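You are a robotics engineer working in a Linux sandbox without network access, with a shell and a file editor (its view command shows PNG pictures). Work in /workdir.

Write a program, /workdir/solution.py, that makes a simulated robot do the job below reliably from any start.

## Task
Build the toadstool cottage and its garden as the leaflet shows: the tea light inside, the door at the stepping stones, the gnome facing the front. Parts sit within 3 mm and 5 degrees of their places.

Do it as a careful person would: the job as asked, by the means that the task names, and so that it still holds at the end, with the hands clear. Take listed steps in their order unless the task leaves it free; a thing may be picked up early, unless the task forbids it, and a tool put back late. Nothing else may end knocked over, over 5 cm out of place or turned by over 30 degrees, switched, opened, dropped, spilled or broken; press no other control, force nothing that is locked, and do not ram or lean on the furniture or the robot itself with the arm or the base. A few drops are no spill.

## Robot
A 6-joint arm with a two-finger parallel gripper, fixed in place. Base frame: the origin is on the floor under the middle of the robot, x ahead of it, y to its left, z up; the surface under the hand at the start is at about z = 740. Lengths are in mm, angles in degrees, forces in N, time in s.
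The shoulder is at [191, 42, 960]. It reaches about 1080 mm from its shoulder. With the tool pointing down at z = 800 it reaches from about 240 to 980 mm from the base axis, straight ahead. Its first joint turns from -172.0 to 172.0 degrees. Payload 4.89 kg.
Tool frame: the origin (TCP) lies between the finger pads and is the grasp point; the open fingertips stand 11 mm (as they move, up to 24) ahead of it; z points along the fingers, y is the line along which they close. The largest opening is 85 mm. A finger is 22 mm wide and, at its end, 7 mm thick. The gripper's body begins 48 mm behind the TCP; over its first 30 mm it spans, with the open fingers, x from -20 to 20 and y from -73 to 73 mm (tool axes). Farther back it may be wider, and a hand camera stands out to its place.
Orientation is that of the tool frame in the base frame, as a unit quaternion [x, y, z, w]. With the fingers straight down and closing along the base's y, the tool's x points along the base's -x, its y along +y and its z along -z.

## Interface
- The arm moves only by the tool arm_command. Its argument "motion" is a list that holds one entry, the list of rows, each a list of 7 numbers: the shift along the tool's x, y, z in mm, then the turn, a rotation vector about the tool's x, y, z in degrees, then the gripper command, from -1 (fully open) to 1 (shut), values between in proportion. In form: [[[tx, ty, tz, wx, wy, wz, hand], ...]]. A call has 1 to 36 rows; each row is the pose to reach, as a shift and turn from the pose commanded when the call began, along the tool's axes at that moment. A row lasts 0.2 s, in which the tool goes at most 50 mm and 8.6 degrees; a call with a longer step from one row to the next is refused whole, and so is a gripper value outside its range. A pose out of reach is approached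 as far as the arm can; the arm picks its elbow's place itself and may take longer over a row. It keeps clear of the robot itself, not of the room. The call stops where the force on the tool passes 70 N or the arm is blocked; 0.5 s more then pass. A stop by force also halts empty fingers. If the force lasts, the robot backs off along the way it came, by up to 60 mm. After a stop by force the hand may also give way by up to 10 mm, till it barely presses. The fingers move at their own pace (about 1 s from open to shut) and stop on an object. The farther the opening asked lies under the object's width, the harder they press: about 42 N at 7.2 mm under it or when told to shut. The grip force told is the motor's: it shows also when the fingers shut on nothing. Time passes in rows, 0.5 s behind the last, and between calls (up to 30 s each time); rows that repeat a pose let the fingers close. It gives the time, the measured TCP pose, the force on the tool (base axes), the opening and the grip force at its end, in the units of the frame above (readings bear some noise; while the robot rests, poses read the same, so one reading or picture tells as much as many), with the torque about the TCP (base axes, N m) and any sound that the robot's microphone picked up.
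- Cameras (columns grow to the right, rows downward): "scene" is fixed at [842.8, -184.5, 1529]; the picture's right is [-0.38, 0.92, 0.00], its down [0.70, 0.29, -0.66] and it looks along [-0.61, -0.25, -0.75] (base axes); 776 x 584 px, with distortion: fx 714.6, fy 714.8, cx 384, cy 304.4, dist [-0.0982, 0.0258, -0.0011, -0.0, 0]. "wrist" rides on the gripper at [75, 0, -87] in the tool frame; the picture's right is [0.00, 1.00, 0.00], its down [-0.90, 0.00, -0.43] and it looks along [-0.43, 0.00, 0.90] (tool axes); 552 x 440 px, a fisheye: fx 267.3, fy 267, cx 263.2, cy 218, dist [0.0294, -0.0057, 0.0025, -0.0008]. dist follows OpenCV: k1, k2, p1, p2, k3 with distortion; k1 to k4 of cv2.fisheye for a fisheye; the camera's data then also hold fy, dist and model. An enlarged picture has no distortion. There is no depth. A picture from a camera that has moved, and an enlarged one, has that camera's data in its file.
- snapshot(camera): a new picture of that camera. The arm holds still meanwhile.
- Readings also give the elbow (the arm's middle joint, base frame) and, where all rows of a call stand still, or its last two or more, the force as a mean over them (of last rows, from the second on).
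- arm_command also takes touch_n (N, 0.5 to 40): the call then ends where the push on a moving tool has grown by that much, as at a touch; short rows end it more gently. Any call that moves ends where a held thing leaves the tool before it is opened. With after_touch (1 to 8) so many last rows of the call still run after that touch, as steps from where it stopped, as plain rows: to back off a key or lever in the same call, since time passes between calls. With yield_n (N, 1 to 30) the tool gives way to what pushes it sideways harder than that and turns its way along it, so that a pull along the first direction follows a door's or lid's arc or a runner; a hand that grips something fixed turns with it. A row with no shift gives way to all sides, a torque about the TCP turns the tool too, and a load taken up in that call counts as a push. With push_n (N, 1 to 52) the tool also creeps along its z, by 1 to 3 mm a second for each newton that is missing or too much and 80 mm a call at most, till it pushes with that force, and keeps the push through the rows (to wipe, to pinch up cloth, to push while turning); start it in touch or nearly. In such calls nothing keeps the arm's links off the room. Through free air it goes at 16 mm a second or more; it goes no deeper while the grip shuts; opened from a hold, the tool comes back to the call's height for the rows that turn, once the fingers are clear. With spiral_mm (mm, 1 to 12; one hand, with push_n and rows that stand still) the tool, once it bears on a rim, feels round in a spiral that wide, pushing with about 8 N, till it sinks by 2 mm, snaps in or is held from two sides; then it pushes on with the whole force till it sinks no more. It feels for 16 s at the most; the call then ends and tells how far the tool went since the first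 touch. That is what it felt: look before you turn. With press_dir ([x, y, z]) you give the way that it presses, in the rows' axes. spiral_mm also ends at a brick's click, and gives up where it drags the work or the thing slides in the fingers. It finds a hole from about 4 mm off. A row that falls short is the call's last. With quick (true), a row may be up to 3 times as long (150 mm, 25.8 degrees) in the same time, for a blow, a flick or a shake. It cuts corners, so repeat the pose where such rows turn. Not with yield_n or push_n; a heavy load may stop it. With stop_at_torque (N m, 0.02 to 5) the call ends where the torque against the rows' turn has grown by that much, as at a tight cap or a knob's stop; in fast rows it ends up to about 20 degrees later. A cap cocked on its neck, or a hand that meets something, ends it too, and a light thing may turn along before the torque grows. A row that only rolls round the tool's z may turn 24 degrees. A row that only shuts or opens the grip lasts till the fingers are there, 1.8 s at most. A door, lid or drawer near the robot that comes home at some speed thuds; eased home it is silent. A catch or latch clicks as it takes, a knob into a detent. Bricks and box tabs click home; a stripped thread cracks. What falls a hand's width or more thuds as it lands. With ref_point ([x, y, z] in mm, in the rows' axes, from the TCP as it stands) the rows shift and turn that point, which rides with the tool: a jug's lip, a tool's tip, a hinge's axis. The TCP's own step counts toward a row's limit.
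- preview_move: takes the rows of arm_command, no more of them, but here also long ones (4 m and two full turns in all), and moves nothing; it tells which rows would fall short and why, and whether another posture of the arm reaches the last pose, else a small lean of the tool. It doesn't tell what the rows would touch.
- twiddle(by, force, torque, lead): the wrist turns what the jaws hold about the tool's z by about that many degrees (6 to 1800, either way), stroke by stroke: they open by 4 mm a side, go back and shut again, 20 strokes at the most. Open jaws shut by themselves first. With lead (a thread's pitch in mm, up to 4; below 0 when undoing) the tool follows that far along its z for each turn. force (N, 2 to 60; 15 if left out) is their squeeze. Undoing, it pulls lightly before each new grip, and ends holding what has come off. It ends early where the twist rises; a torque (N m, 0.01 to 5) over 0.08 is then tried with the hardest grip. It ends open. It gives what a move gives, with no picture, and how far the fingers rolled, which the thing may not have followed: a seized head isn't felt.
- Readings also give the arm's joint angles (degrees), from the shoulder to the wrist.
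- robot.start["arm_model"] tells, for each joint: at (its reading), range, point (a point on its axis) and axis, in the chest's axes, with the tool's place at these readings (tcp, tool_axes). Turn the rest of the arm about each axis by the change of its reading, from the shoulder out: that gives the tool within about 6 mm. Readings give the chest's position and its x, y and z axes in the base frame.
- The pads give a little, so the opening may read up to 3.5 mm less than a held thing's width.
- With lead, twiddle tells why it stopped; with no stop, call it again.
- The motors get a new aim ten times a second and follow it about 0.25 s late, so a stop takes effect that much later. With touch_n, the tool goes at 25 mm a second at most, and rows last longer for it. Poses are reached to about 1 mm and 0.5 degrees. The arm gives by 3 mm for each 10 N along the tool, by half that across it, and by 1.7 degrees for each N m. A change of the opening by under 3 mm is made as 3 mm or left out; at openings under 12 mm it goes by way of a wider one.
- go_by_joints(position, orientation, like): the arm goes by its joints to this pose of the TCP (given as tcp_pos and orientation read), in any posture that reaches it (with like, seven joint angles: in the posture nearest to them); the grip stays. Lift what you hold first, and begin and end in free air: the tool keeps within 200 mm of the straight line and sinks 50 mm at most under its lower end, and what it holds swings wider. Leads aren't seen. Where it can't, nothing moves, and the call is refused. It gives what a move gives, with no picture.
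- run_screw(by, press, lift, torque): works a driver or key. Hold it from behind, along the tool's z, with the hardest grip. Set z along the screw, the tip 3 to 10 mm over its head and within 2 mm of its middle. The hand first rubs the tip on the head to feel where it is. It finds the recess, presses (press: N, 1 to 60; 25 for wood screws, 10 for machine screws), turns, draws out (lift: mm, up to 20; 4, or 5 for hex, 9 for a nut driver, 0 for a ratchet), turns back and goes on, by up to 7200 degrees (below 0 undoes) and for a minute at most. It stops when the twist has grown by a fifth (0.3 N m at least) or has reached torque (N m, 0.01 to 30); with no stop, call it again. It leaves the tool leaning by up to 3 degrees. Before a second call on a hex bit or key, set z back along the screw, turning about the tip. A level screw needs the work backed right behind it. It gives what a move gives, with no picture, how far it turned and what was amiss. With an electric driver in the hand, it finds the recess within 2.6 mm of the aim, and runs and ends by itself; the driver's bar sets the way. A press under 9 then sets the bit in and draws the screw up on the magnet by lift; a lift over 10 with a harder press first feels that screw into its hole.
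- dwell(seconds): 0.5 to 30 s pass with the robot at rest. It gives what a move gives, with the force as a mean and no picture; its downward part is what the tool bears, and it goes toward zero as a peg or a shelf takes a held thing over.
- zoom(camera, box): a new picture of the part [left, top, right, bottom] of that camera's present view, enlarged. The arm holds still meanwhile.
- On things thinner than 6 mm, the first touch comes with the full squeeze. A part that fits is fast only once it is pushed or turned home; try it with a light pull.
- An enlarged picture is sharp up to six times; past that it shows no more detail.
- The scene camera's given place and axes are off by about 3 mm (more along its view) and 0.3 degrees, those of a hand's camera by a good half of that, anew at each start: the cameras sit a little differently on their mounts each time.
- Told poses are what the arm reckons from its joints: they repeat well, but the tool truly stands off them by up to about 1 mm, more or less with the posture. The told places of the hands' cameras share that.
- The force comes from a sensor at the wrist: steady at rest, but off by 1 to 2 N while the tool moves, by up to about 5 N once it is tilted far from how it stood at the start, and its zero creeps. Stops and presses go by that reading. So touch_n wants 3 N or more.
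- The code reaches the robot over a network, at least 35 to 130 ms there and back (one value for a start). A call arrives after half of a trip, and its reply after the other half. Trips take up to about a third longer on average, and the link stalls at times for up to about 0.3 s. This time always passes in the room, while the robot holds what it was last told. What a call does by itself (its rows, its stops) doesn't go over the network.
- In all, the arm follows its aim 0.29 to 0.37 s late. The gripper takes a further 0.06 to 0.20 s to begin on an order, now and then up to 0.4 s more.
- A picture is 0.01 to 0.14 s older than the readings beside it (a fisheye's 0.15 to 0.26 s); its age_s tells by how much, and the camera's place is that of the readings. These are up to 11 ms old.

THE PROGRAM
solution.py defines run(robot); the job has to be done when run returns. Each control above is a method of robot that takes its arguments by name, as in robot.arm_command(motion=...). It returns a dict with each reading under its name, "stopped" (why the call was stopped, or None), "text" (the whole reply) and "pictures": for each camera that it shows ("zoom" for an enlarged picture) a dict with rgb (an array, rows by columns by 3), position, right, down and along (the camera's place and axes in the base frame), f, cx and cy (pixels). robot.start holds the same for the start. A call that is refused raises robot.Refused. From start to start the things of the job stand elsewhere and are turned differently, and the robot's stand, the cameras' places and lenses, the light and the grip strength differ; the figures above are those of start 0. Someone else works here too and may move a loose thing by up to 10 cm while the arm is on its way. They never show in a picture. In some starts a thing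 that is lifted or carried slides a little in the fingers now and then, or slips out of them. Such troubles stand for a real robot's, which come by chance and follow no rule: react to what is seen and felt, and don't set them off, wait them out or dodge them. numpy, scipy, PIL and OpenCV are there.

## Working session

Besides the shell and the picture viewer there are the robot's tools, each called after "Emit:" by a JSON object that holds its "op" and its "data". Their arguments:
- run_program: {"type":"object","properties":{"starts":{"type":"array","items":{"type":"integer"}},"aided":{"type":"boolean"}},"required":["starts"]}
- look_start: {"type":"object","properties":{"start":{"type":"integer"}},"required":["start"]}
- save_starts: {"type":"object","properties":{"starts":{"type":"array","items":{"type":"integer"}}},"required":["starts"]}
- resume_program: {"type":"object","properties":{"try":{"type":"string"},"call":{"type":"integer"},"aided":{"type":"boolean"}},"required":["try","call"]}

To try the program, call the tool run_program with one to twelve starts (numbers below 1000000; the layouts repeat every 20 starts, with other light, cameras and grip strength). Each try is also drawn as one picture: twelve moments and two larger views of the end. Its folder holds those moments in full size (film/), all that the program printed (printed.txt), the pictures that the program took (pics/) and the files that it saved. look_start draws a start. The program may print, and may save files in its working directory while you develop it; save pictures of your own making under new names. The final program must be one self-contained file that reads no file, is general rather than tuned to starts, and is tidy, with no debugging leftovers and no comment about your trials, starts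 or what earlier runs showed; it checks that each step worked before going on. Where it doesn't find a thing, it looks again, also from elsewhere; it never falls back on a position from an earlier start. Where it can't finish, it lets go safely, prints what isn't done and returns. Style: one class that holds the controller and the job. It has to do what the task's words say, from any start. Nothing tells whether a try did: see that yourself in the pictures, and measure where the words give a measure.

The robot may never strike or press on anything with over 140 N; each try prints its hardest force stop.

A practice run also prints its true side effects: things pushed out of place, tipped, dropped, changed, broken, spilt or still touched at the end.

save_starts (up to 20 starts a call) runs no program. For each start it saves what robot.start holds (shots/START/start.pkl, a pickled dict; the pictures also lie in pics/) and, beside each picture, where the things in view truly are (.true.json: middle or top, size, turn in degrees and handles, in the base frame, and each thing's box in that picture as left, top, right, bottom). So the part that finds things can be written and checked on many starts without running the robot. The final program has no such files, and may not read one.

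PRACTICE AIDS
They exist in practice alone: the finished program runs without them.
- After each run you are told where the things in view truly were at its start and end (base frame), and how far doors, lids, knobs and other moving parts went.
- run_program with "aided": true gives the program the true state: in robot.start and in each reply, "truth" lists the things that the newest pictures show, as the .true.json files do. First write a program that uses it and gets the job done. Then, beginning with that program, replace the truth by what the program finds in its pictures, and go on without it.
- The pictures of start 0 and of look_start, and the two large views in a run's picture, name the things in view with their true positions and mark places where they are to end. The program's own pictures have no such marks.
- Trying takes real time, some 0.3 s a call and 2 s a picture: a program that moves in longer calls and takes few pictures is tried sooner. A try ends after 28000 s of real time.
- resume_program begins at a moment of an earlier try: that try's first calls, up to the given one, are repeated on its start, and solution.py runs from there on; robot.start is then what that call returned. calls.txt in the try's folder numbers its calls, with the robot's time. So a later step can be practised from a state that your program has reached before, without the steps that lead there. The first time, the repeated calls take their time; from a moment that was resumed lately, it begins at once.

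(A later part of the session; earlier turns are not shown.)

View /workdir/runs/029_start2012/film.png

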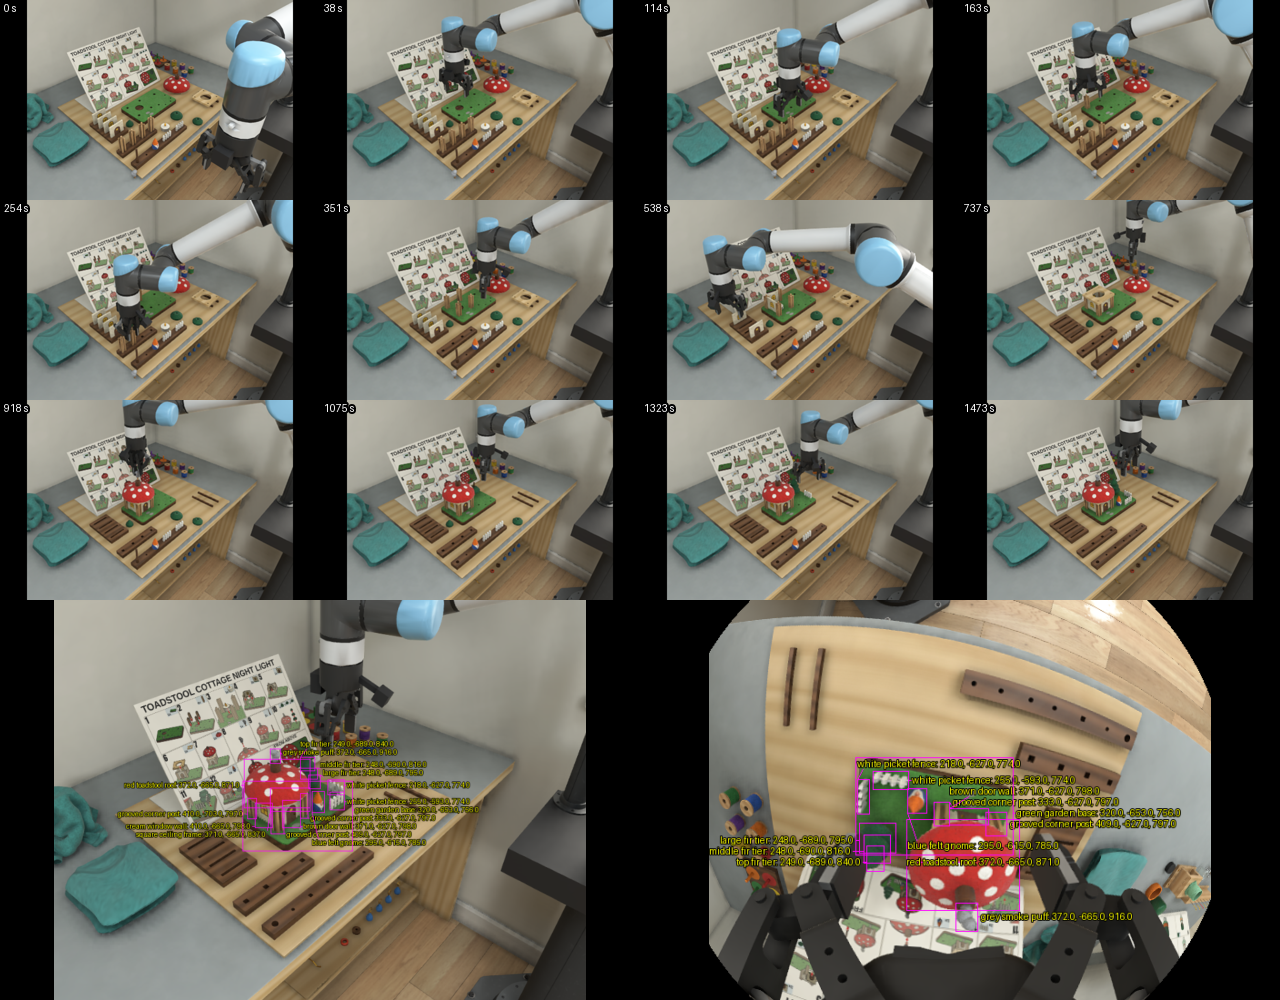

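View /workdir/runs/028_start2000/film.png

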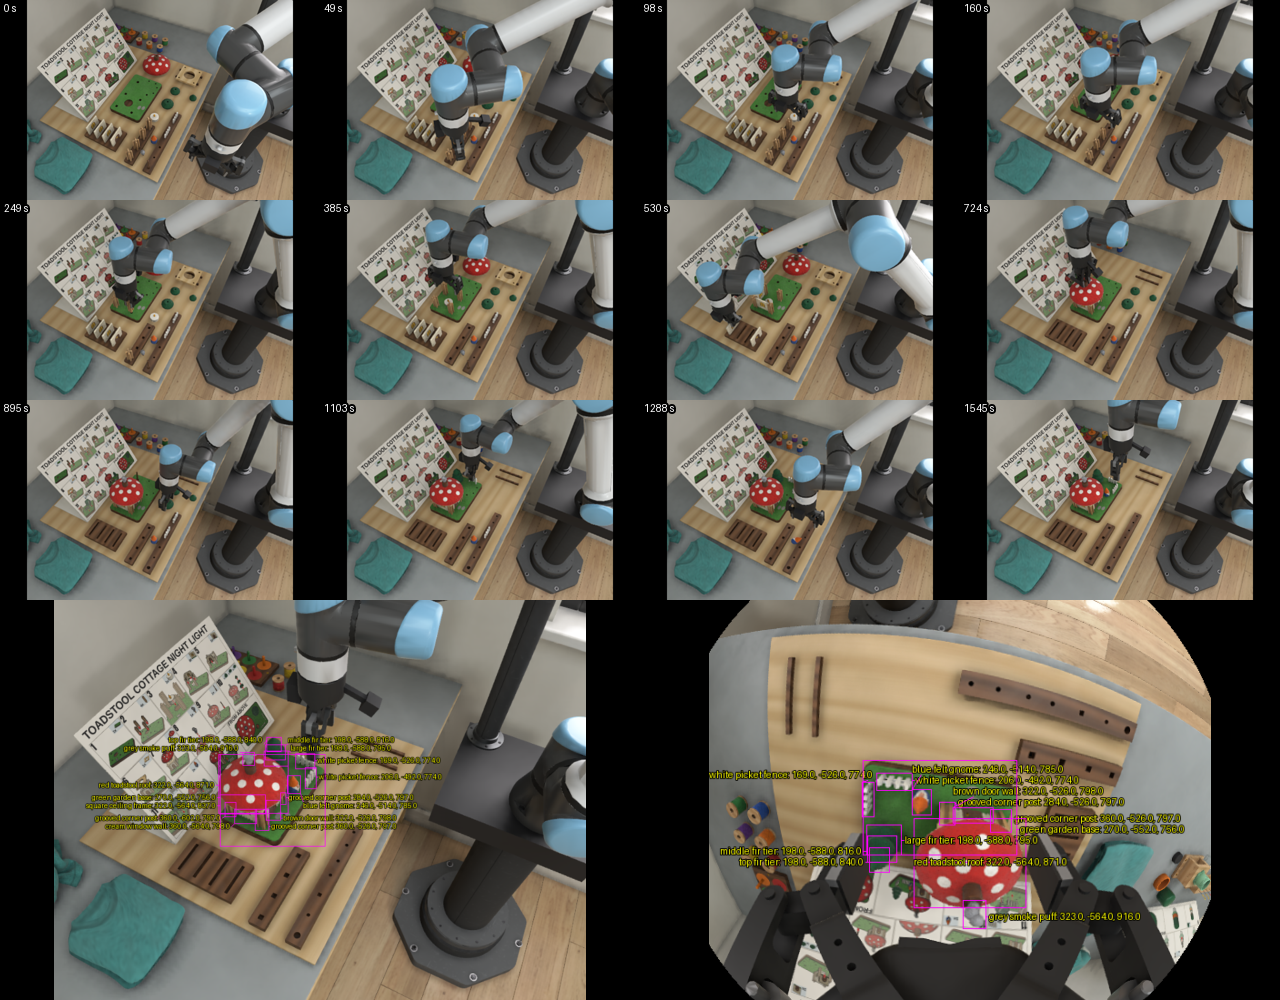

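```bash
cd /workdir; ls runs/029_start2012 runs/029_start2012/film; for d in runs/028_* runs/029_*; do echo "== $d"; cat $d/printed.txt | tail -8; done
```

```text
runs/029_start2012:
calls.txt
film
film.png
pics
printed.txt
solution.py

runs/029_start2012/film:
00_0s.png
01_38s.png
02_114s.png
03_163s.png
04_254s.png
05_351s.png
06_538s.png
07_737s.png
08_918s.png
09_1075s.png
10_1323s.png
11_1473s.png
== runs/028_start2000
Trying again: the gnome slipped in the fingers.
Trying again: the gnome does not sit right.
The cottage and its garden are built.
== runs/028_start2001
The cottage and its garden are built.
== runs/028_start2005
Trying again: the gnome does not sit right.
The cottage and its garden are built.
== runs/028_start2008
The cottage and its garden are built.
== runs/028_start2011
The cottage and its garden are built.
== runs/028_start2014
The cottage and its garden are built.
== runs/028_start2019
Trying again: the window wall slipped in the fingers.
The cottage and its garden are built.
== runs/029_start2002
The cottage and its garden are built.
== runs/029_start2003
Trying again: the fence slipped in the fingers.
The cottage and its garden are built.
== runs/029_start2007
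Trying again: the gnome does not sit right.
The cottage and its garden are built.
== runs/029_start2010
The cottage and its garden are built.
== runs/029_start2012
Trying again: the top fir tier slipped in the fingers.
The cottage and its garden are built.
== runs/029_start2013
The cottage and its garden are built.
== runs/029_start2017
The cottage and its garden are built.
```

```bash
cd /workdir; grep -n "^class \|^def \|^import\|^from\|^[A-Z_]* = " solution.py | head -120; grep -n "open(\|pickle\|truth\|\.save\|imwrite\|np.load" solution.py; sed -n 1,60p solution.py
```

```text
7:import itertools
8:from types import SimpleNamespace as Record
10:import cv2
11:import numpy as np
12:from scipy.spatial import ConvexHull, KDTree
13:from scipy.spatial.transform import Rotation
18:def pose(x=0.0, y=0.0, z=0.0, yaw=0.0, pitch=0.0, roll=0.0):
25:def nudge(v):
33:def inverse(T):
37:def apply(T, points):
41:def shifted(T, by):
47:def raised(T, height):
51:def unit(v):
55:def wrap(angle):
59:def heading(T):
63:def lean(T):
67:def distance(A, B):
71:def angle_between(A, B):
75:def turned_about(T, point, yaw):
82:def solid(corners, colour, step=1.0):
109:def placed(s, T):
117:def box(xs, ys, zs):
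121:def lathe(profile, x=0.0, y=0.0, sides=24):
129:def ball(x, y, z, radius):
134:def slab(outline, z0, z1):
138:def round_peg(radius, length, x=0.0):
142:def square_peg(half, length):
147:def round_hole(x, y, radius, z=0.0, colour="dark"):
151:def square_hole(x, y, half):
155:def body(solids):
167:def thinned(rows, most):
172:def share_inside(points, bodies):
183:def hidden(points, eye, bodies, slack):
210:def visible_edges(shape, T, eye, others=()):
219:def visible_skin(shape, T, eye, most=400):
232:CORNERS = np.array([(1, 1), (1, -1), (-1, -1), (-1, 1)])
233:PEG = 12.0
234:PLATE_THICKNESS = 19.0
235:BOARD_THICKNESS = 6.7
236:BOARD_HALF = (300, 285)
237:LAWN_MIDDLE = (-52, 12.15)
238:LAWN_HALF = (113, 73.15)
239:LEAFLET_HALF = 207
240:POST_HOLES = [(38, -38), (-38, -38), (38, 38), (-38, 38)]
241:FENCE_HOLES = [(-153, 20), (-153, 56), (-134, 72), (-98, 72)]
242:TRUNK_HOLE = (-124, -24)
243:GNOME_HOLE = (-76, 50)
244:POST_HEIGHT = 67.0
245:RECESS_DEPTH = 6.5
248:def plate_holes():
253:def plate_solids():
262:def post_solids():
269:def tea_light_solids():
274:def arch(half, foot, top, proud, colour):
280:def wall_solids(door):
287:def frame_solids():
299:def dome_height(r):
303:def roof_solids():
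316:def puff_solids():
321:def trunk_solids():
326:def tier_solids(radius, top_radius, height):
334:def fence_solids():
341:def gnome_solids():
350:def grounded(shape, T):
355:def tipped(shape, roll, pitch):
359:def lying_poses(shape, rolls):
372:def pinch(at, width, bite, direction=0, play=90, cost=0.0, least=1.0, bias=0.0, endwise=False):
383:def kind(name, solids, turns, pinches, rolls=(0,), soft=False, slots=(), reversible=False):
396:def make_kinds():
424:def make_racks(kinds):
444:def make_board():
451:def make_leaflet():
455:def make_steps():
481:FAINT_EDGE = 0.008
482:CELL = 2.5
485:COLOURS = {
496:def camera_pose(picture):
504:def through_lens(lens, local):
517:def make_view(picture, camera, cast=(0, 0, 4.4)):
530:def project(view, points):
534:def in_picture(view, pixels, margin=3):
539:def sample(image, pixels):
545:def roughness(view):
552:def likeness(view, colour):
562:def edge_field(view, blur):
573:def blank_out(view, clouds):
584:def doubled(normals):
588:def trace(view, shape, T, most=500):
600:def edge_offsets(view, edges, reach):
621:def fit_edges(views, shape, place, spread, reaches):
651:def refine(views, shape, T, spread, axes=None, reaches=(2.0, 1.2, 0.7, 0.5)):
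664:def template(shape, T, eye, others=(), most=60):
676:def slide(view, model, shifts, slack):
702:def merit(sums, stress=1):
707:def grid(reach, step):
712:def best_near(views, shape, poses, shifts, slack, most=60, stress=1):
723:def rating(views, shape, T):
727:def showing(views, shape, T):
733:def staleness(earlier, shape, T):
739:def chart(views, points, margin, earlier=()):
750:def layer(area, cue, height):
776:def sweep(area, shape, rests, yaws):
809:def imprint(views, shape, start):
823:def grain(view, points, poses):
829:def slip(before, after, shape, start):
844:TOOL = np.diag([-1.0, 1.0, -1.0, 1.0])
845:OPEN = 85.0
846:TABLE_HEIGHT = 740.0
847:FIRST_AXIS = (60.0, 0.0)
848:ARM_OFFSET = 134.0
849:TOOL_LENGTH = 242.0
850:WRIST_RANGE = 166.0
851:STEEPEST = 65.0
854:def finger_reach(opening):
859:def hand_boxes(opening):
873:def lowest(boxes, T):
877:def gap(cloud, boxes, poses):
891:def neutral_yaw(position):
897:def wrist_turn(T):
903:def clearance(others, own, floor, hand, grip, lifts):
"""Builds the toadstool cottage night light and its garden, in the order of its leaflet.

Every piece of the kit is described as a few convex solids.  The same description serves to find the
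piece in the hand camera's pictures (by its edges and colours) and to choose grips that keep the hand
clear of everything else.  Poses are 4 x 4 matrices; lengths are in mm and angles in degrees.
"""
import itertools
from types import SimpleNamespace as Record

import cv2
import numpy as np
from scipy.spatial import ConvexHull, KDTree
from scipy.spatial.transform import Rotation


# ---------------------------------------------------------------------------------------------- poses

def pose(x=0.0, y=0.0, z=0.0, yaw=0.0, pitch=0.0, roll=0.0):
    T = np.eye(4)
    T[:3, :3] = Rotation.from_euler("ZYX", [yaw, pitch, roll], degrees=True).as_matrix()
    T[:3, 3] = x, y, z
    return T


def nudge(v):
    """The pose given by a shift and a rotation vector."""
    T = np.eye(4)
    T[:3, :3] = Rotation.from_rotvec(v[3:6], degrees=True).as_matrix()
    T[:3, 3] = v[:3]
    return T


def inverse(T):
    return np.linalg.inv(T)


def apply(T, points):
    return np.asarray(points, float) @ T[:3, :3].T + T[:3, 3]


def shifted(T, by):
    moved = T.copy()
    moved[:3, 3] += by
    return moved


def raised(T, height):
    return shifted(T, (0, 0, height))


def unit(v):
    return v / (np.linalg.norm(v, axis=-1, keepdims=True) + 1e-12)


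def wrap(angle):
    return (angle + 180) % 360 - 180


def heading(T):
    return np.degrees(np.arctan2(-T[0, 1], T[1, 1]))
```

Emit:
{"op": "run_program", "data": {"starts": [2004,2006,2009,2015,2016,2018]}}

```text
start 2004: the program ran to its end; ended at 2887 s after 2200 calls; force stops 0; side effects: none; picture: runs/030_start2004/film.png
truly, at the start (base frame, mm): grooved corner post middle [589.0, -524.0, 794.0], turned -180.0 degrees; grooved corner post middle [539.0, -524.0, 794.0], turned -180.0 degrees; grooved corner post middle [489.0, -524.0, 794.0], turned -180.0 degrees; grooved corner post middle [439.0, -525.0, 794.0], turned -180.0 degrees; battery tea light middle [364.0, -517.0, 764.0], turned -180.0 degrees; cream window wall middle [545.0, -650.0, 782.0], turned -180.0 degrees; cream window wall middle [545.0, -688.0, 782.0], turned -180.0 degrees; cream window wall middle [545.0, -726.0, 782.0], turned -180.0 degrees; brown door wall middle [545.0, -612.0, 782.0], turned -180.0 degrees; square ceiling frame middle [94.0, -491.0, 761.0], turned -180.0 degrees; red toadstool roof middle [102.0, -666.0, 784.0], turned -180.0 degrees; grey smoke puff middle [576.0, -577.0, 767.0], turned 137.0 degrees; fir trunk middle [589.0, -446.0, 791.0], turned -180.0 degrees; large fir tier middle [289.0, -513.0, 758.0], turned -180.0 degrees; middle fir tier middle [207.0, -513.0, 757.0], turned -180.0 degrees; top fir tier middle [404.0, -398.0, 761.0], turned -136.0 degrees
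truly, at the end (base frame, mm): grooved corner post middle [298.0, -636.0, 775.0], turned -173.0 degrees; grooved corner post middle [472.0, -642.0, 756.0], turned -4.0 degrees; grooved corner post middle [332.0, -743.0, 797.0], turned 178.0 degrees; grooved corner post middle [408.0, -746.0, 797.0], turned 178.0 degrees; battery tea light middle [371.0, -707.0, 776.0], turned 163.0 degrees; cream window wall middle [375.0, -622.0, 769.0], turned 178.0 degrees; cream window wall middle [412.0, -708.0, 798.0], turned 83.0 degrees; cream window wall middle [370.0, -744.0, 798.0], turned 178.0 degrees; brown door wall middle [333.0, -705.0, 798.0], turned 89.0 degrees; square ceiling frame middle [94.0, -491.0, 761.0], turned -180.0 degrees; red toadstool roof middle [102.0, -666.0, 784.0], turned -180.0 degrees; grey smoke puff middle [576.0, -577.0, 767.0], turned 137.0 degrees; fir trunk middle [589.0, -446.0, 791.0], turned -180.0 degrees; large fir tier middle [289.0, -513.0, 758.0], turned -180.0 degrees; middle fir tier middle [207.0, -513.0, 757.0], turned -180.0 degrees; top fir tier middle [404.0, -398.0, 761.0], turned -136.0 degrees
Trying again: the door wall does not sit right.
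Trying again: the fingers did not close on the door wall.
Trying again: the base plate is no longer where it was.
Trying again: the fingers did not close on the door wall.
Trying again: the base plate is no longer where it was.
Trying again: the fingers did not close on the door wall.
Trying again: the base plate is no longer where it was.
Trying again: the fingers did not close on the door wall.
Trying again: the fingers did not close on the door wall.
Trying again: the fingers did not close on the door wall.
Stopped: the door wall could not be put in place
Not done: door wall, ceiling frame, roof, smoke puff, fir trunk, large fir tier, middle fir tier, top fir tier, fence, fence, gnome

start 2006: the program ran to its end; ended at 1317 s after 1197 calls; force stops 0; side effects: none; picture: runs/030_start2006/film.png
truly, at the start (base frame, mm): grooved corner post middle [589.0, -474.0, 794.0], turned -180.0 degrees; grooved corner post middle [539.0, -474.0, 794.0], turned -180.0 degrees; grooved corner post middle [489.0, -474.0, 794.0], turned -180.0 degrees; grooved corner post middle [439.0, -475.0, 794.0], turned -180.0 degrees; battery tea light middle [364.0, -467.0, 764.0], turned -180.0 degrees; cream window wall middle [545.0, -600.0, 782.0], turned -180.0 degrees; cream window wall middle [545.0, -638.0, 782.0], turned -180.0 degrees; cream window wall middle [545.0, -676.0, 782.0], turned -180.0 degrees; brown door wall middle [545.0, -562.0, 782.0], turned -180.0 degrees; square ceiling frame middle [94.0, -441.0, 761.0], turned -180.0 degrees; red toadstool roof middle [102.0, -616.0, 784.0], turned -180.0 degrees; grey smoke puff middle [249.0, -413.0, 767.0], turned 87.0 degrees; fir trunk middle [589.0, -396.0, 791.0], turned -180.0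 degrees; large fir tier middle [289.0, -463.0, 758.0], turned -180.0 degrees; middle fir tier middle [211.0, -479.0, 757.0], turned 117.0 degrees; top fir tier middle [182.0, -347.0, 761.0], turned -39.0 degrees
truly, at the end (base frame, mm): grooved corner post middle [333.0, -577.0, 797.0], turned -179.0 degrees; grooved corner post middle [409.0, -576.0, 797.0], turned 180.0 degrees; grooved corner post middle [333.0, -653.0, 797.0], turned -179.0 degrees; grooved corner post middle [409.0, -652.0, 797.0], turned -179.0 degrees; cream window wall middle [409.0, -614.0, 798.0], turned 90.0 degrees; cream window wall middle [333.0, -615.0, 798.0], turned 90.0 degrees; brown door wall middle [371.0, -576.0, 798.0], turned -179.0 degrees; square ceiling frame middle [371.0, -615.0, 837.0], turned -179.0 degrees; red toadstool roof middle [371.0, -615.0, 871.0], turned -180.0 degrees; grey smoke puff middle [372.0, -614.0, 916.0], turned 176.0 degrees; large fir tier middle [247.0, -640.0, 795.0], turned 136.0 degrees; middle fir tier middle [247.0, -640.0, 816.0], turned 103.0 degrees; top fir tier middle [248.0, -640.0, 840.0], turned 51.0 degrees; white picket fence middle [254.0, -544.0, 774.0], turned -180.0 degrees; white picket fence middle [217.0, -577.0, 774.0], turned 90.0 degrees; blue felt gnome middle [294.0, -565.0, 785.0], turned -180.0 degrees
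The cottage and its garden are built.

start 2009: the program ran to its end; ended at 1409 s after 1190 calls; force stops 0; side effects: none; picture: runs/030_start2009/film.png
truly, at the start (base frame, mm): grooved corner post middle [589.0, -524.0, 794.0], turned -180.0 degrees; grooved corner post middle [539.0, -524.0, 794.0], turned -180.0 degrees; grooved corner post middle [489.0, -524.0, 794.0], turned -180.0 degrees; grooved corner post middle [439.0, -525.0, 794.0], turned -180.0 degrees; battery tea light middle [362.0, -493.0, 764.0], turned 157.0 degrees; cream window wall middle [545.0, -650.0, 782.0], turned -180.0 degrees; cream window wall middle [545.0, -688.0, 782.0], turned -180.0 degrees; cream window wall middle [545.0, -726.0, 782.0], turned -180.0 degrees; brown door wall middle [545.0, -612.0, 782.0], turned -180.0 degrees; square ceiling frame middle [94.0, -491.0, 761.0], turned -180.0 degrees; red toadstool roof middle [102.0, -666.0, 784.0], turned -180.0 degrees; grey smoke puff middle [615.0, -610.0, 767.0], turned 100.0 degrees; fir trunk middle [589.0, -446.0, 791.0], turned -180.0 degrees; large fir tier middle [289.0, -513.0, 758.0], turned -180.0 degrees; middle fir tier middle [207.0, -513.0, 757.0], turned -180.0 degrees; top fir tier middle [218.0, -419.0, 761.0], turned -94.0 degrees
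truly, at the end (base frame, mm): grooved corner post middle [333.0, -627.0, 797.0], turned -180.0 degrees; grooved corner post middle [410.0, -627.0, 797.0], turned -177.0 degrees; grooved corner post middle [410.0, -703.0, 797.0], turned -180.0 degrees; cream window wall middle [410.0, -666.0, 798.0], turned 89.0 degrees; cream window wall middle [334.0, -665.0, 798.0], turned 91.0 degrees; brown door wall middle [372.0, -627.0, 798.0], turned 180.0 degrees; square ceiling frame middle [372.0, -666.0, 837.0], turned -180.0 degrees; red toadstool roof middle [373.0, -666.0, 871.0], turned -180.0 degrees; grey smoke puff middle [372.0, -666.0, 916.0], turned -180.0 degrees; large fir tier middle [248.0, -690.0, 795.0], turned 135.0 degrees; middle fir tier middle [247.0, -690.0, 816.0], turned 165.0 degrees; top fir tier middle [247.0, -689.0, 840.0], turned -94.0 degrees; white picket fence middle [255.0, -593.0, 774.0], turned -180.0 degrees; white picket fence middle [218.0, -628.0, 774.0], turned 90.0 degrees; blue felt gnome middle [295.0, -616.0, 785.0], turned -179.0 degrees; green garden base middle [320.0, -653.0, 756.0], turned -180.0 degrees
Trying again: the gnome does not sit right.
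The cottage and its garden are built.

start 2015: the program ran to its end; ended at 1333 s after 1182 calls; force stops 0; side effects: none; picture: runs/030_start2015/film.png
truly, at the start (base frame, mm): grooved corner post middle [589.0, -524.0, 794.0], turned -180.0 degrees; grooved corner post middle [539.0, -524.0, 794.0], turned -180.0 degrees; grooved corner post middle [489.0, -524.0, 794.0], turned -180.0 degrees; grooved corner post middle [439.0, -525.0, 794.0], turned -180.0 degrees; battery tea light middle [363.0, -491.0, 764.0], turned -67.0 degrees; cream window wall middle [545.0, -650.0, 782.0], turned -180.0 degrees; cream window wall middle [545.0, -688.0, 782.0], turned -180.0 degrees; cream window wall middle [545.0, -726.0, 782.0], turned -180.0 degrees; brown door wall middle [545.0, -612.0, 782.0], turned -180.0 degrees; square ceiling frame middle [94.0, -491.0, 761.0], turned -180.0 degrees; red toadstool roof middle [103.0, -657.0, 784.0], turned 94.0 degrees; grey smoke puff middle [564.0, -559.0, 767.0], turned 76.0 degrees; fir trunk middle [589.0, -446.0, 791.0], turned -180.0 degrees; large fir tier middle [273.0, -430.0, 758.0], turned -31.0 degrees; middle fir tier middle [212.0, -528.0, 757.0], turned -81.0 degrees; top fir tier middle [469.0, -397.0, 761.0], turned -52.0 degrees
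truly, at the end (base frame, mm): grooved corner post middle [334.0, -627.0, 797.0], turned -178.0 degrees; grooved corner post middle [410.0, -627.0, 797.0], turned -180.0 degrees; grooved corner post middle [410.0, -703.0, 797.0], turned -180.0 degrees; cream window wall middle [411.0, -666.0, 798.0], turned 90.0 degrees; cream window wall middle [335.0, -666.0, 798.0], turned 90.0 degrees; brown door wall middle [373.0, -627.0, 798.0], turned -179.0 degrees; square ceiling frame middle [373.0, -666.0, 837.0], turned -179.0 degrees; red toadstool roof middle [373.0, -665.0, 871.0], turned 120.0 degrees; grey smoke puff middle [373.0, -665.0, 916.0], turned 179.0 degrees; large fir tier middle [248.0, -690.0, 795.0], turned -16.0 degrees; middle fir tier middle [248.0, -691.0, 816.0], turned -96.0 degrees; top fir tier middle [248.0, -690.0, 840.0], turned -66.0 degrees; white picket fence middle [255.0, -593.0, 774.0], turned -180.0 degrees; white picket fence middle [219.0, -628.0, 774.0], turned 90.0 degrees; blue felt gnome middle [296.0, -616.0, 785.0], turned -180.0 degrees; green garden base middle [320.0, -653.0, 756.0], turned -180.0 degrees
The cottage and its garden are built.

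start 2016: the program ran to its end; ended at 1388 s after 1220 calls; force stops 0; side effects: none; picture: runs/030_start2016/film.png
truly, at the start (base frame, mm): grooved corner post middle [589.0, -424.0, 794.0], turned -180.0 degrees; grooved corner post middle [539.0, -424.0, 794.0], turned -180.0 degrees; grooved corner post middle [489.0, -424.0, 794.0], turned -180.0 degrees; grooved corner post middle [439.0, -425.0, 794.0], turned -180.0 degrees; battery tea light middle [364.0, -417.0, 764.0], turned -180.0 degrees; cream window wall middle [545.0, -550.0, 782.0], turned -180.0 degrees; cream window wall middle [545.0, -588.0, 782.0], turned -180.0 degrees; cream window wall middle [545.0, -626.0, 782.0], turned -180.0 degrees; brown door wall middle [545.0, -512.0, 782.0], turned -180.0 degrees; square ceiling frame middle [94.0, -391.0, 761.0], turned -180.0 degrees; red toadstool roof middle [102.0, -566.0, 784.0], turned -180.0 degrees; grey smoke puff middle [582.0, -317.0, 767.0], turned 101.0 degrees; fir trunk middle [589.0, -346.0, 791.0], turned -180.0 degrees; large fir tier middle [289.0, -413.0, 758.0], turned -180.0 degrees; middle fir tier middle [241.0, -311.0, 757.0], turned 46.0 degrees; top fir tier middle [538.0, -469.0, 761.0], turned -11.0 degrees
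truly, at the end (base frame, mm): grooved corner post middle [334.0, -526.0, 797.0], turned 179.0 degrees; grooved corner post middle [410.0, -526.0, 797.0], turned 179.0 degrees; grooved corner post middle [410.0, -602.0, 797.0], turned 180.0 degrees; cream window wall middle [410.0, -564.0, 798.0], turned 90.0 degrees; brown door wall middle [372.0, -526.0, 798.0], turned -180.0 degrees; square ceiling frame middle [372.0, -564.0, 837.0], turned 179.0 degrees; red toadstool roof middle [372.0, -564.0, 871.0], turned 179.0 degrees; grey smoke puff middle [372.0, -564.0, 916.0], turned 178.0 degrees; large fir tier middle [248.0, -587.0, 795.0], turned 135.0 degrees; middle fir tier middle [248.0, -586.0, 816.0], turned 30.0 degrees; top fir tier middle [248.0, -586.0, 840.0], turned -40.0 degrees; white picket fence middle [255.0, -491.0, 774.0], turned 179.0 degrees; white picket fence middle [219.0, -525.0, 774.0], turned 89.0 degrees; blue felt gnome middle [296.0, -513.0, 785.0], turned 177.0 degrees; green garden base middle [320.0, -551.0, 756.0], turned 180.0 degrees; cottage project board middle [320.0, -585.0, 751.0], turned -180.0 degrees
The cottage and its garden are built.

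start 2018: the program ran to its end; ended at 1609 s after 1492 calls; force stops 0; side effects: none; picture: runs/030_start2018/film.png
truly, at the start (base frame, mm): grooved corner post middle [589.0, -474.0, 794.0], turned -180.0 degrees; grooved corner post middle [539.0, -474.0, 794.0], turned -180.0 degrees; grooved corner post middle [489.0, -474.0, 794.0], turned -180.0 degrees; grooved corner post middle [439.0, -475.0, 794.0], turned -180.0 degrees; battery tea light middle [372.0, -440.0, 764.0], turned 97.0 degrees; cream window wall middle [545.0, -600.0, 782.0], turned -180.0 degrees; cream window wall middle [545.0, -638.0, 782.0], turned -180.0 degrees; cream window wall middle [545.0, -676.0, 782.0], turned -180.0 degrees; brown door wall middle [545.0, -562.0, 782.0], turned -180.0 degrees; square ceiling frame middle [94.0, -441.0, 761.0], turned -180.0 degrees; red toadstool roof middle [102.0, -616.0, 784.0], turned -180.0 degrees; grey smoke puff middle [571.0, -355.0, 767.0], turned -55.0 degrees; fir trunk middle [589.0, -396.0, 791.0], turned -180.0 degrees; large fir tier middle [289.0, -463.0, 758.0], turned -180.0 degrees; middle fir tier middle [207.0, -463.0, 757.0], turned -180.0 degrees; top fir tier middle [278.0, -348.0, 761.0], turned -7.0 degrees
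truly, at the end (base frame, mm): grooved corner post middle [334.0, -577.0, 797.0], turned -179.0 degrees; grooved corner post middle [410.0, -577.0, 797.0], turned 179.0 degrees; grooved corner post middle [334.0, -654.0, 797.0], turned -180.0 degrees; grooved corner post middle [410.0, -653.0, 797.0], turned -179.0 degrees; cream window wall middle [410.0, -615.0, 798.0], turned 90.0 degrees; cream window wall middle [334.0, -616.0, 798.0], turned 90.0 degrees; brown door wall middle [372.0, -577.0, 798.0], turned -180.0 degrees; square ceiling frame middle [372.0, -615.0, 837.0], turned 180.0 degrees; red toadstool roof middle [372.0, -615.0, 871.0], turned -180.0 degrees; grey smoke puff middle [371.0, -615.0, 916.0], turned 174.0 degrees; large fir tier middle [248.0, -639.0, 795.0], turned 135.0 degrees; middle fir tier middle [248.0, -639.0, 816.0], turned 165.0 degrees; top fir tier middle [248.0, -640.0, 840.0], turned -22.0 degrees; white picket fence middle [255.0, -543.0, 774.0], turned 180.0 degrees; white picket fence middle [219.0, -577.0, 774.0], turned 90.0 degrees; blue felt gnome middle [296.0, -565.0, 785.0], turned 178.0 degrees
Trying again: the fir trunk slipped in the fingers.
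The cottage and its garden are built.
```

View /workdir/runs/030_start2004/film.png

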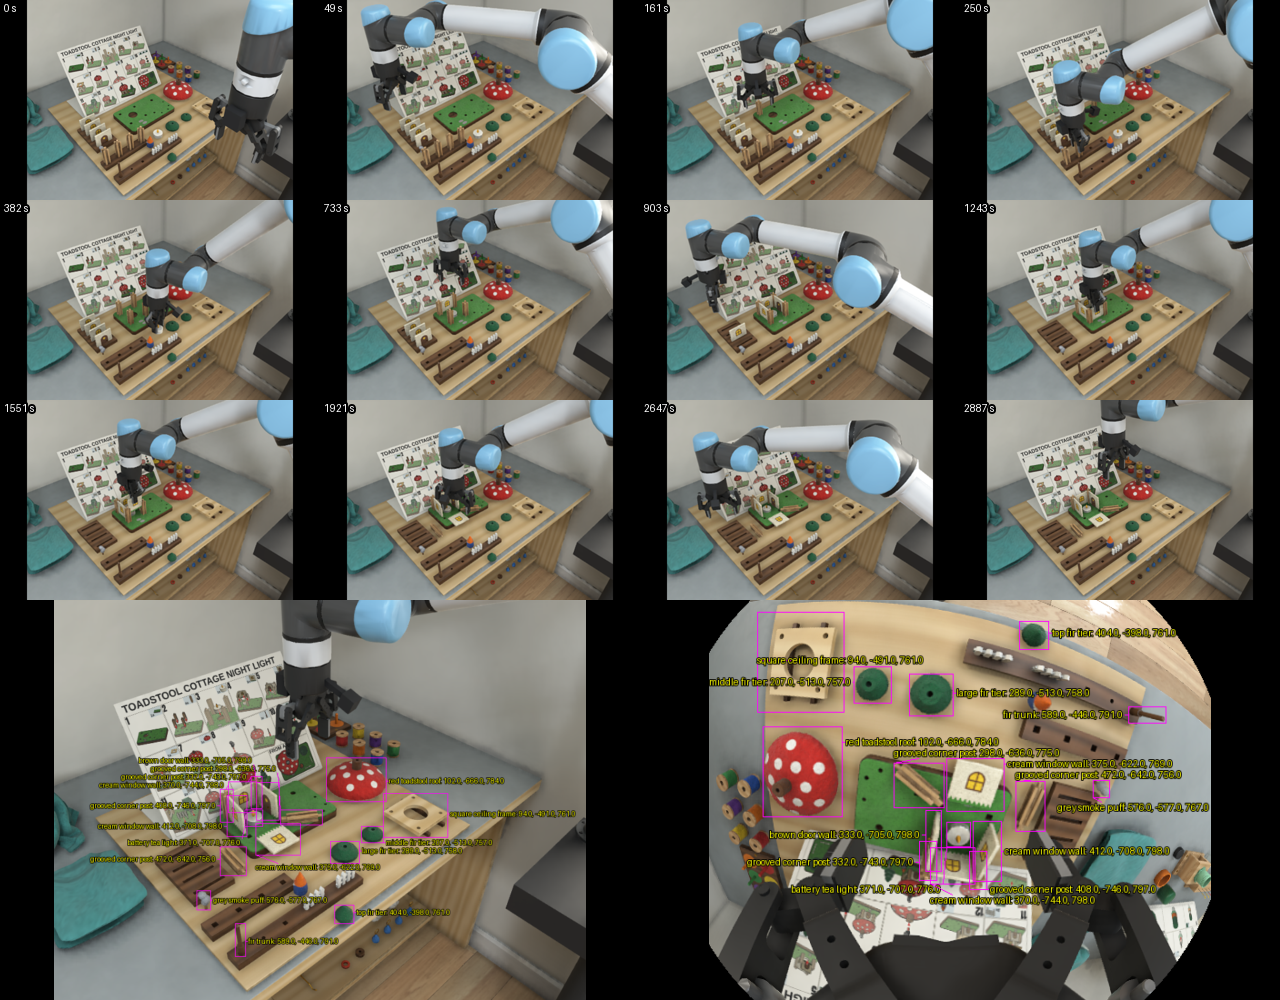

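```bash
cd /workdir; ls src; wc -l src/*; ls runs/030_start2004/pics | wc -l; head -5 runs/030_start2004/calls.txt; cat build.sh
```

```text
a_geometry.py
b_kit.py
c_vision.py
d_hand.py
e_builder.py
z_dev.py
   226 src/a_geometry.py
   251 src/b_kit.py
   360 src/c_vision.py
   162 src/d_hand.py
   988 src/e_builder.py
   113 src/z_dev.py
  2100 total
698
1 1.2 s preview_move
2 1.3 s preview_move
3 4.8 s arm_command
4 6.1 s arm_command
5 7.0 s arm_command
#!/bin/sh
cd /workdir
if [ "$1" = final ]; then cat src/[a-y]_*.py > solution.py; else cat src/*.py > solution.py; fi
python -c "import ast;ast.parse(open('/workdir/solution.py').read())" && wc -l solution.py
```

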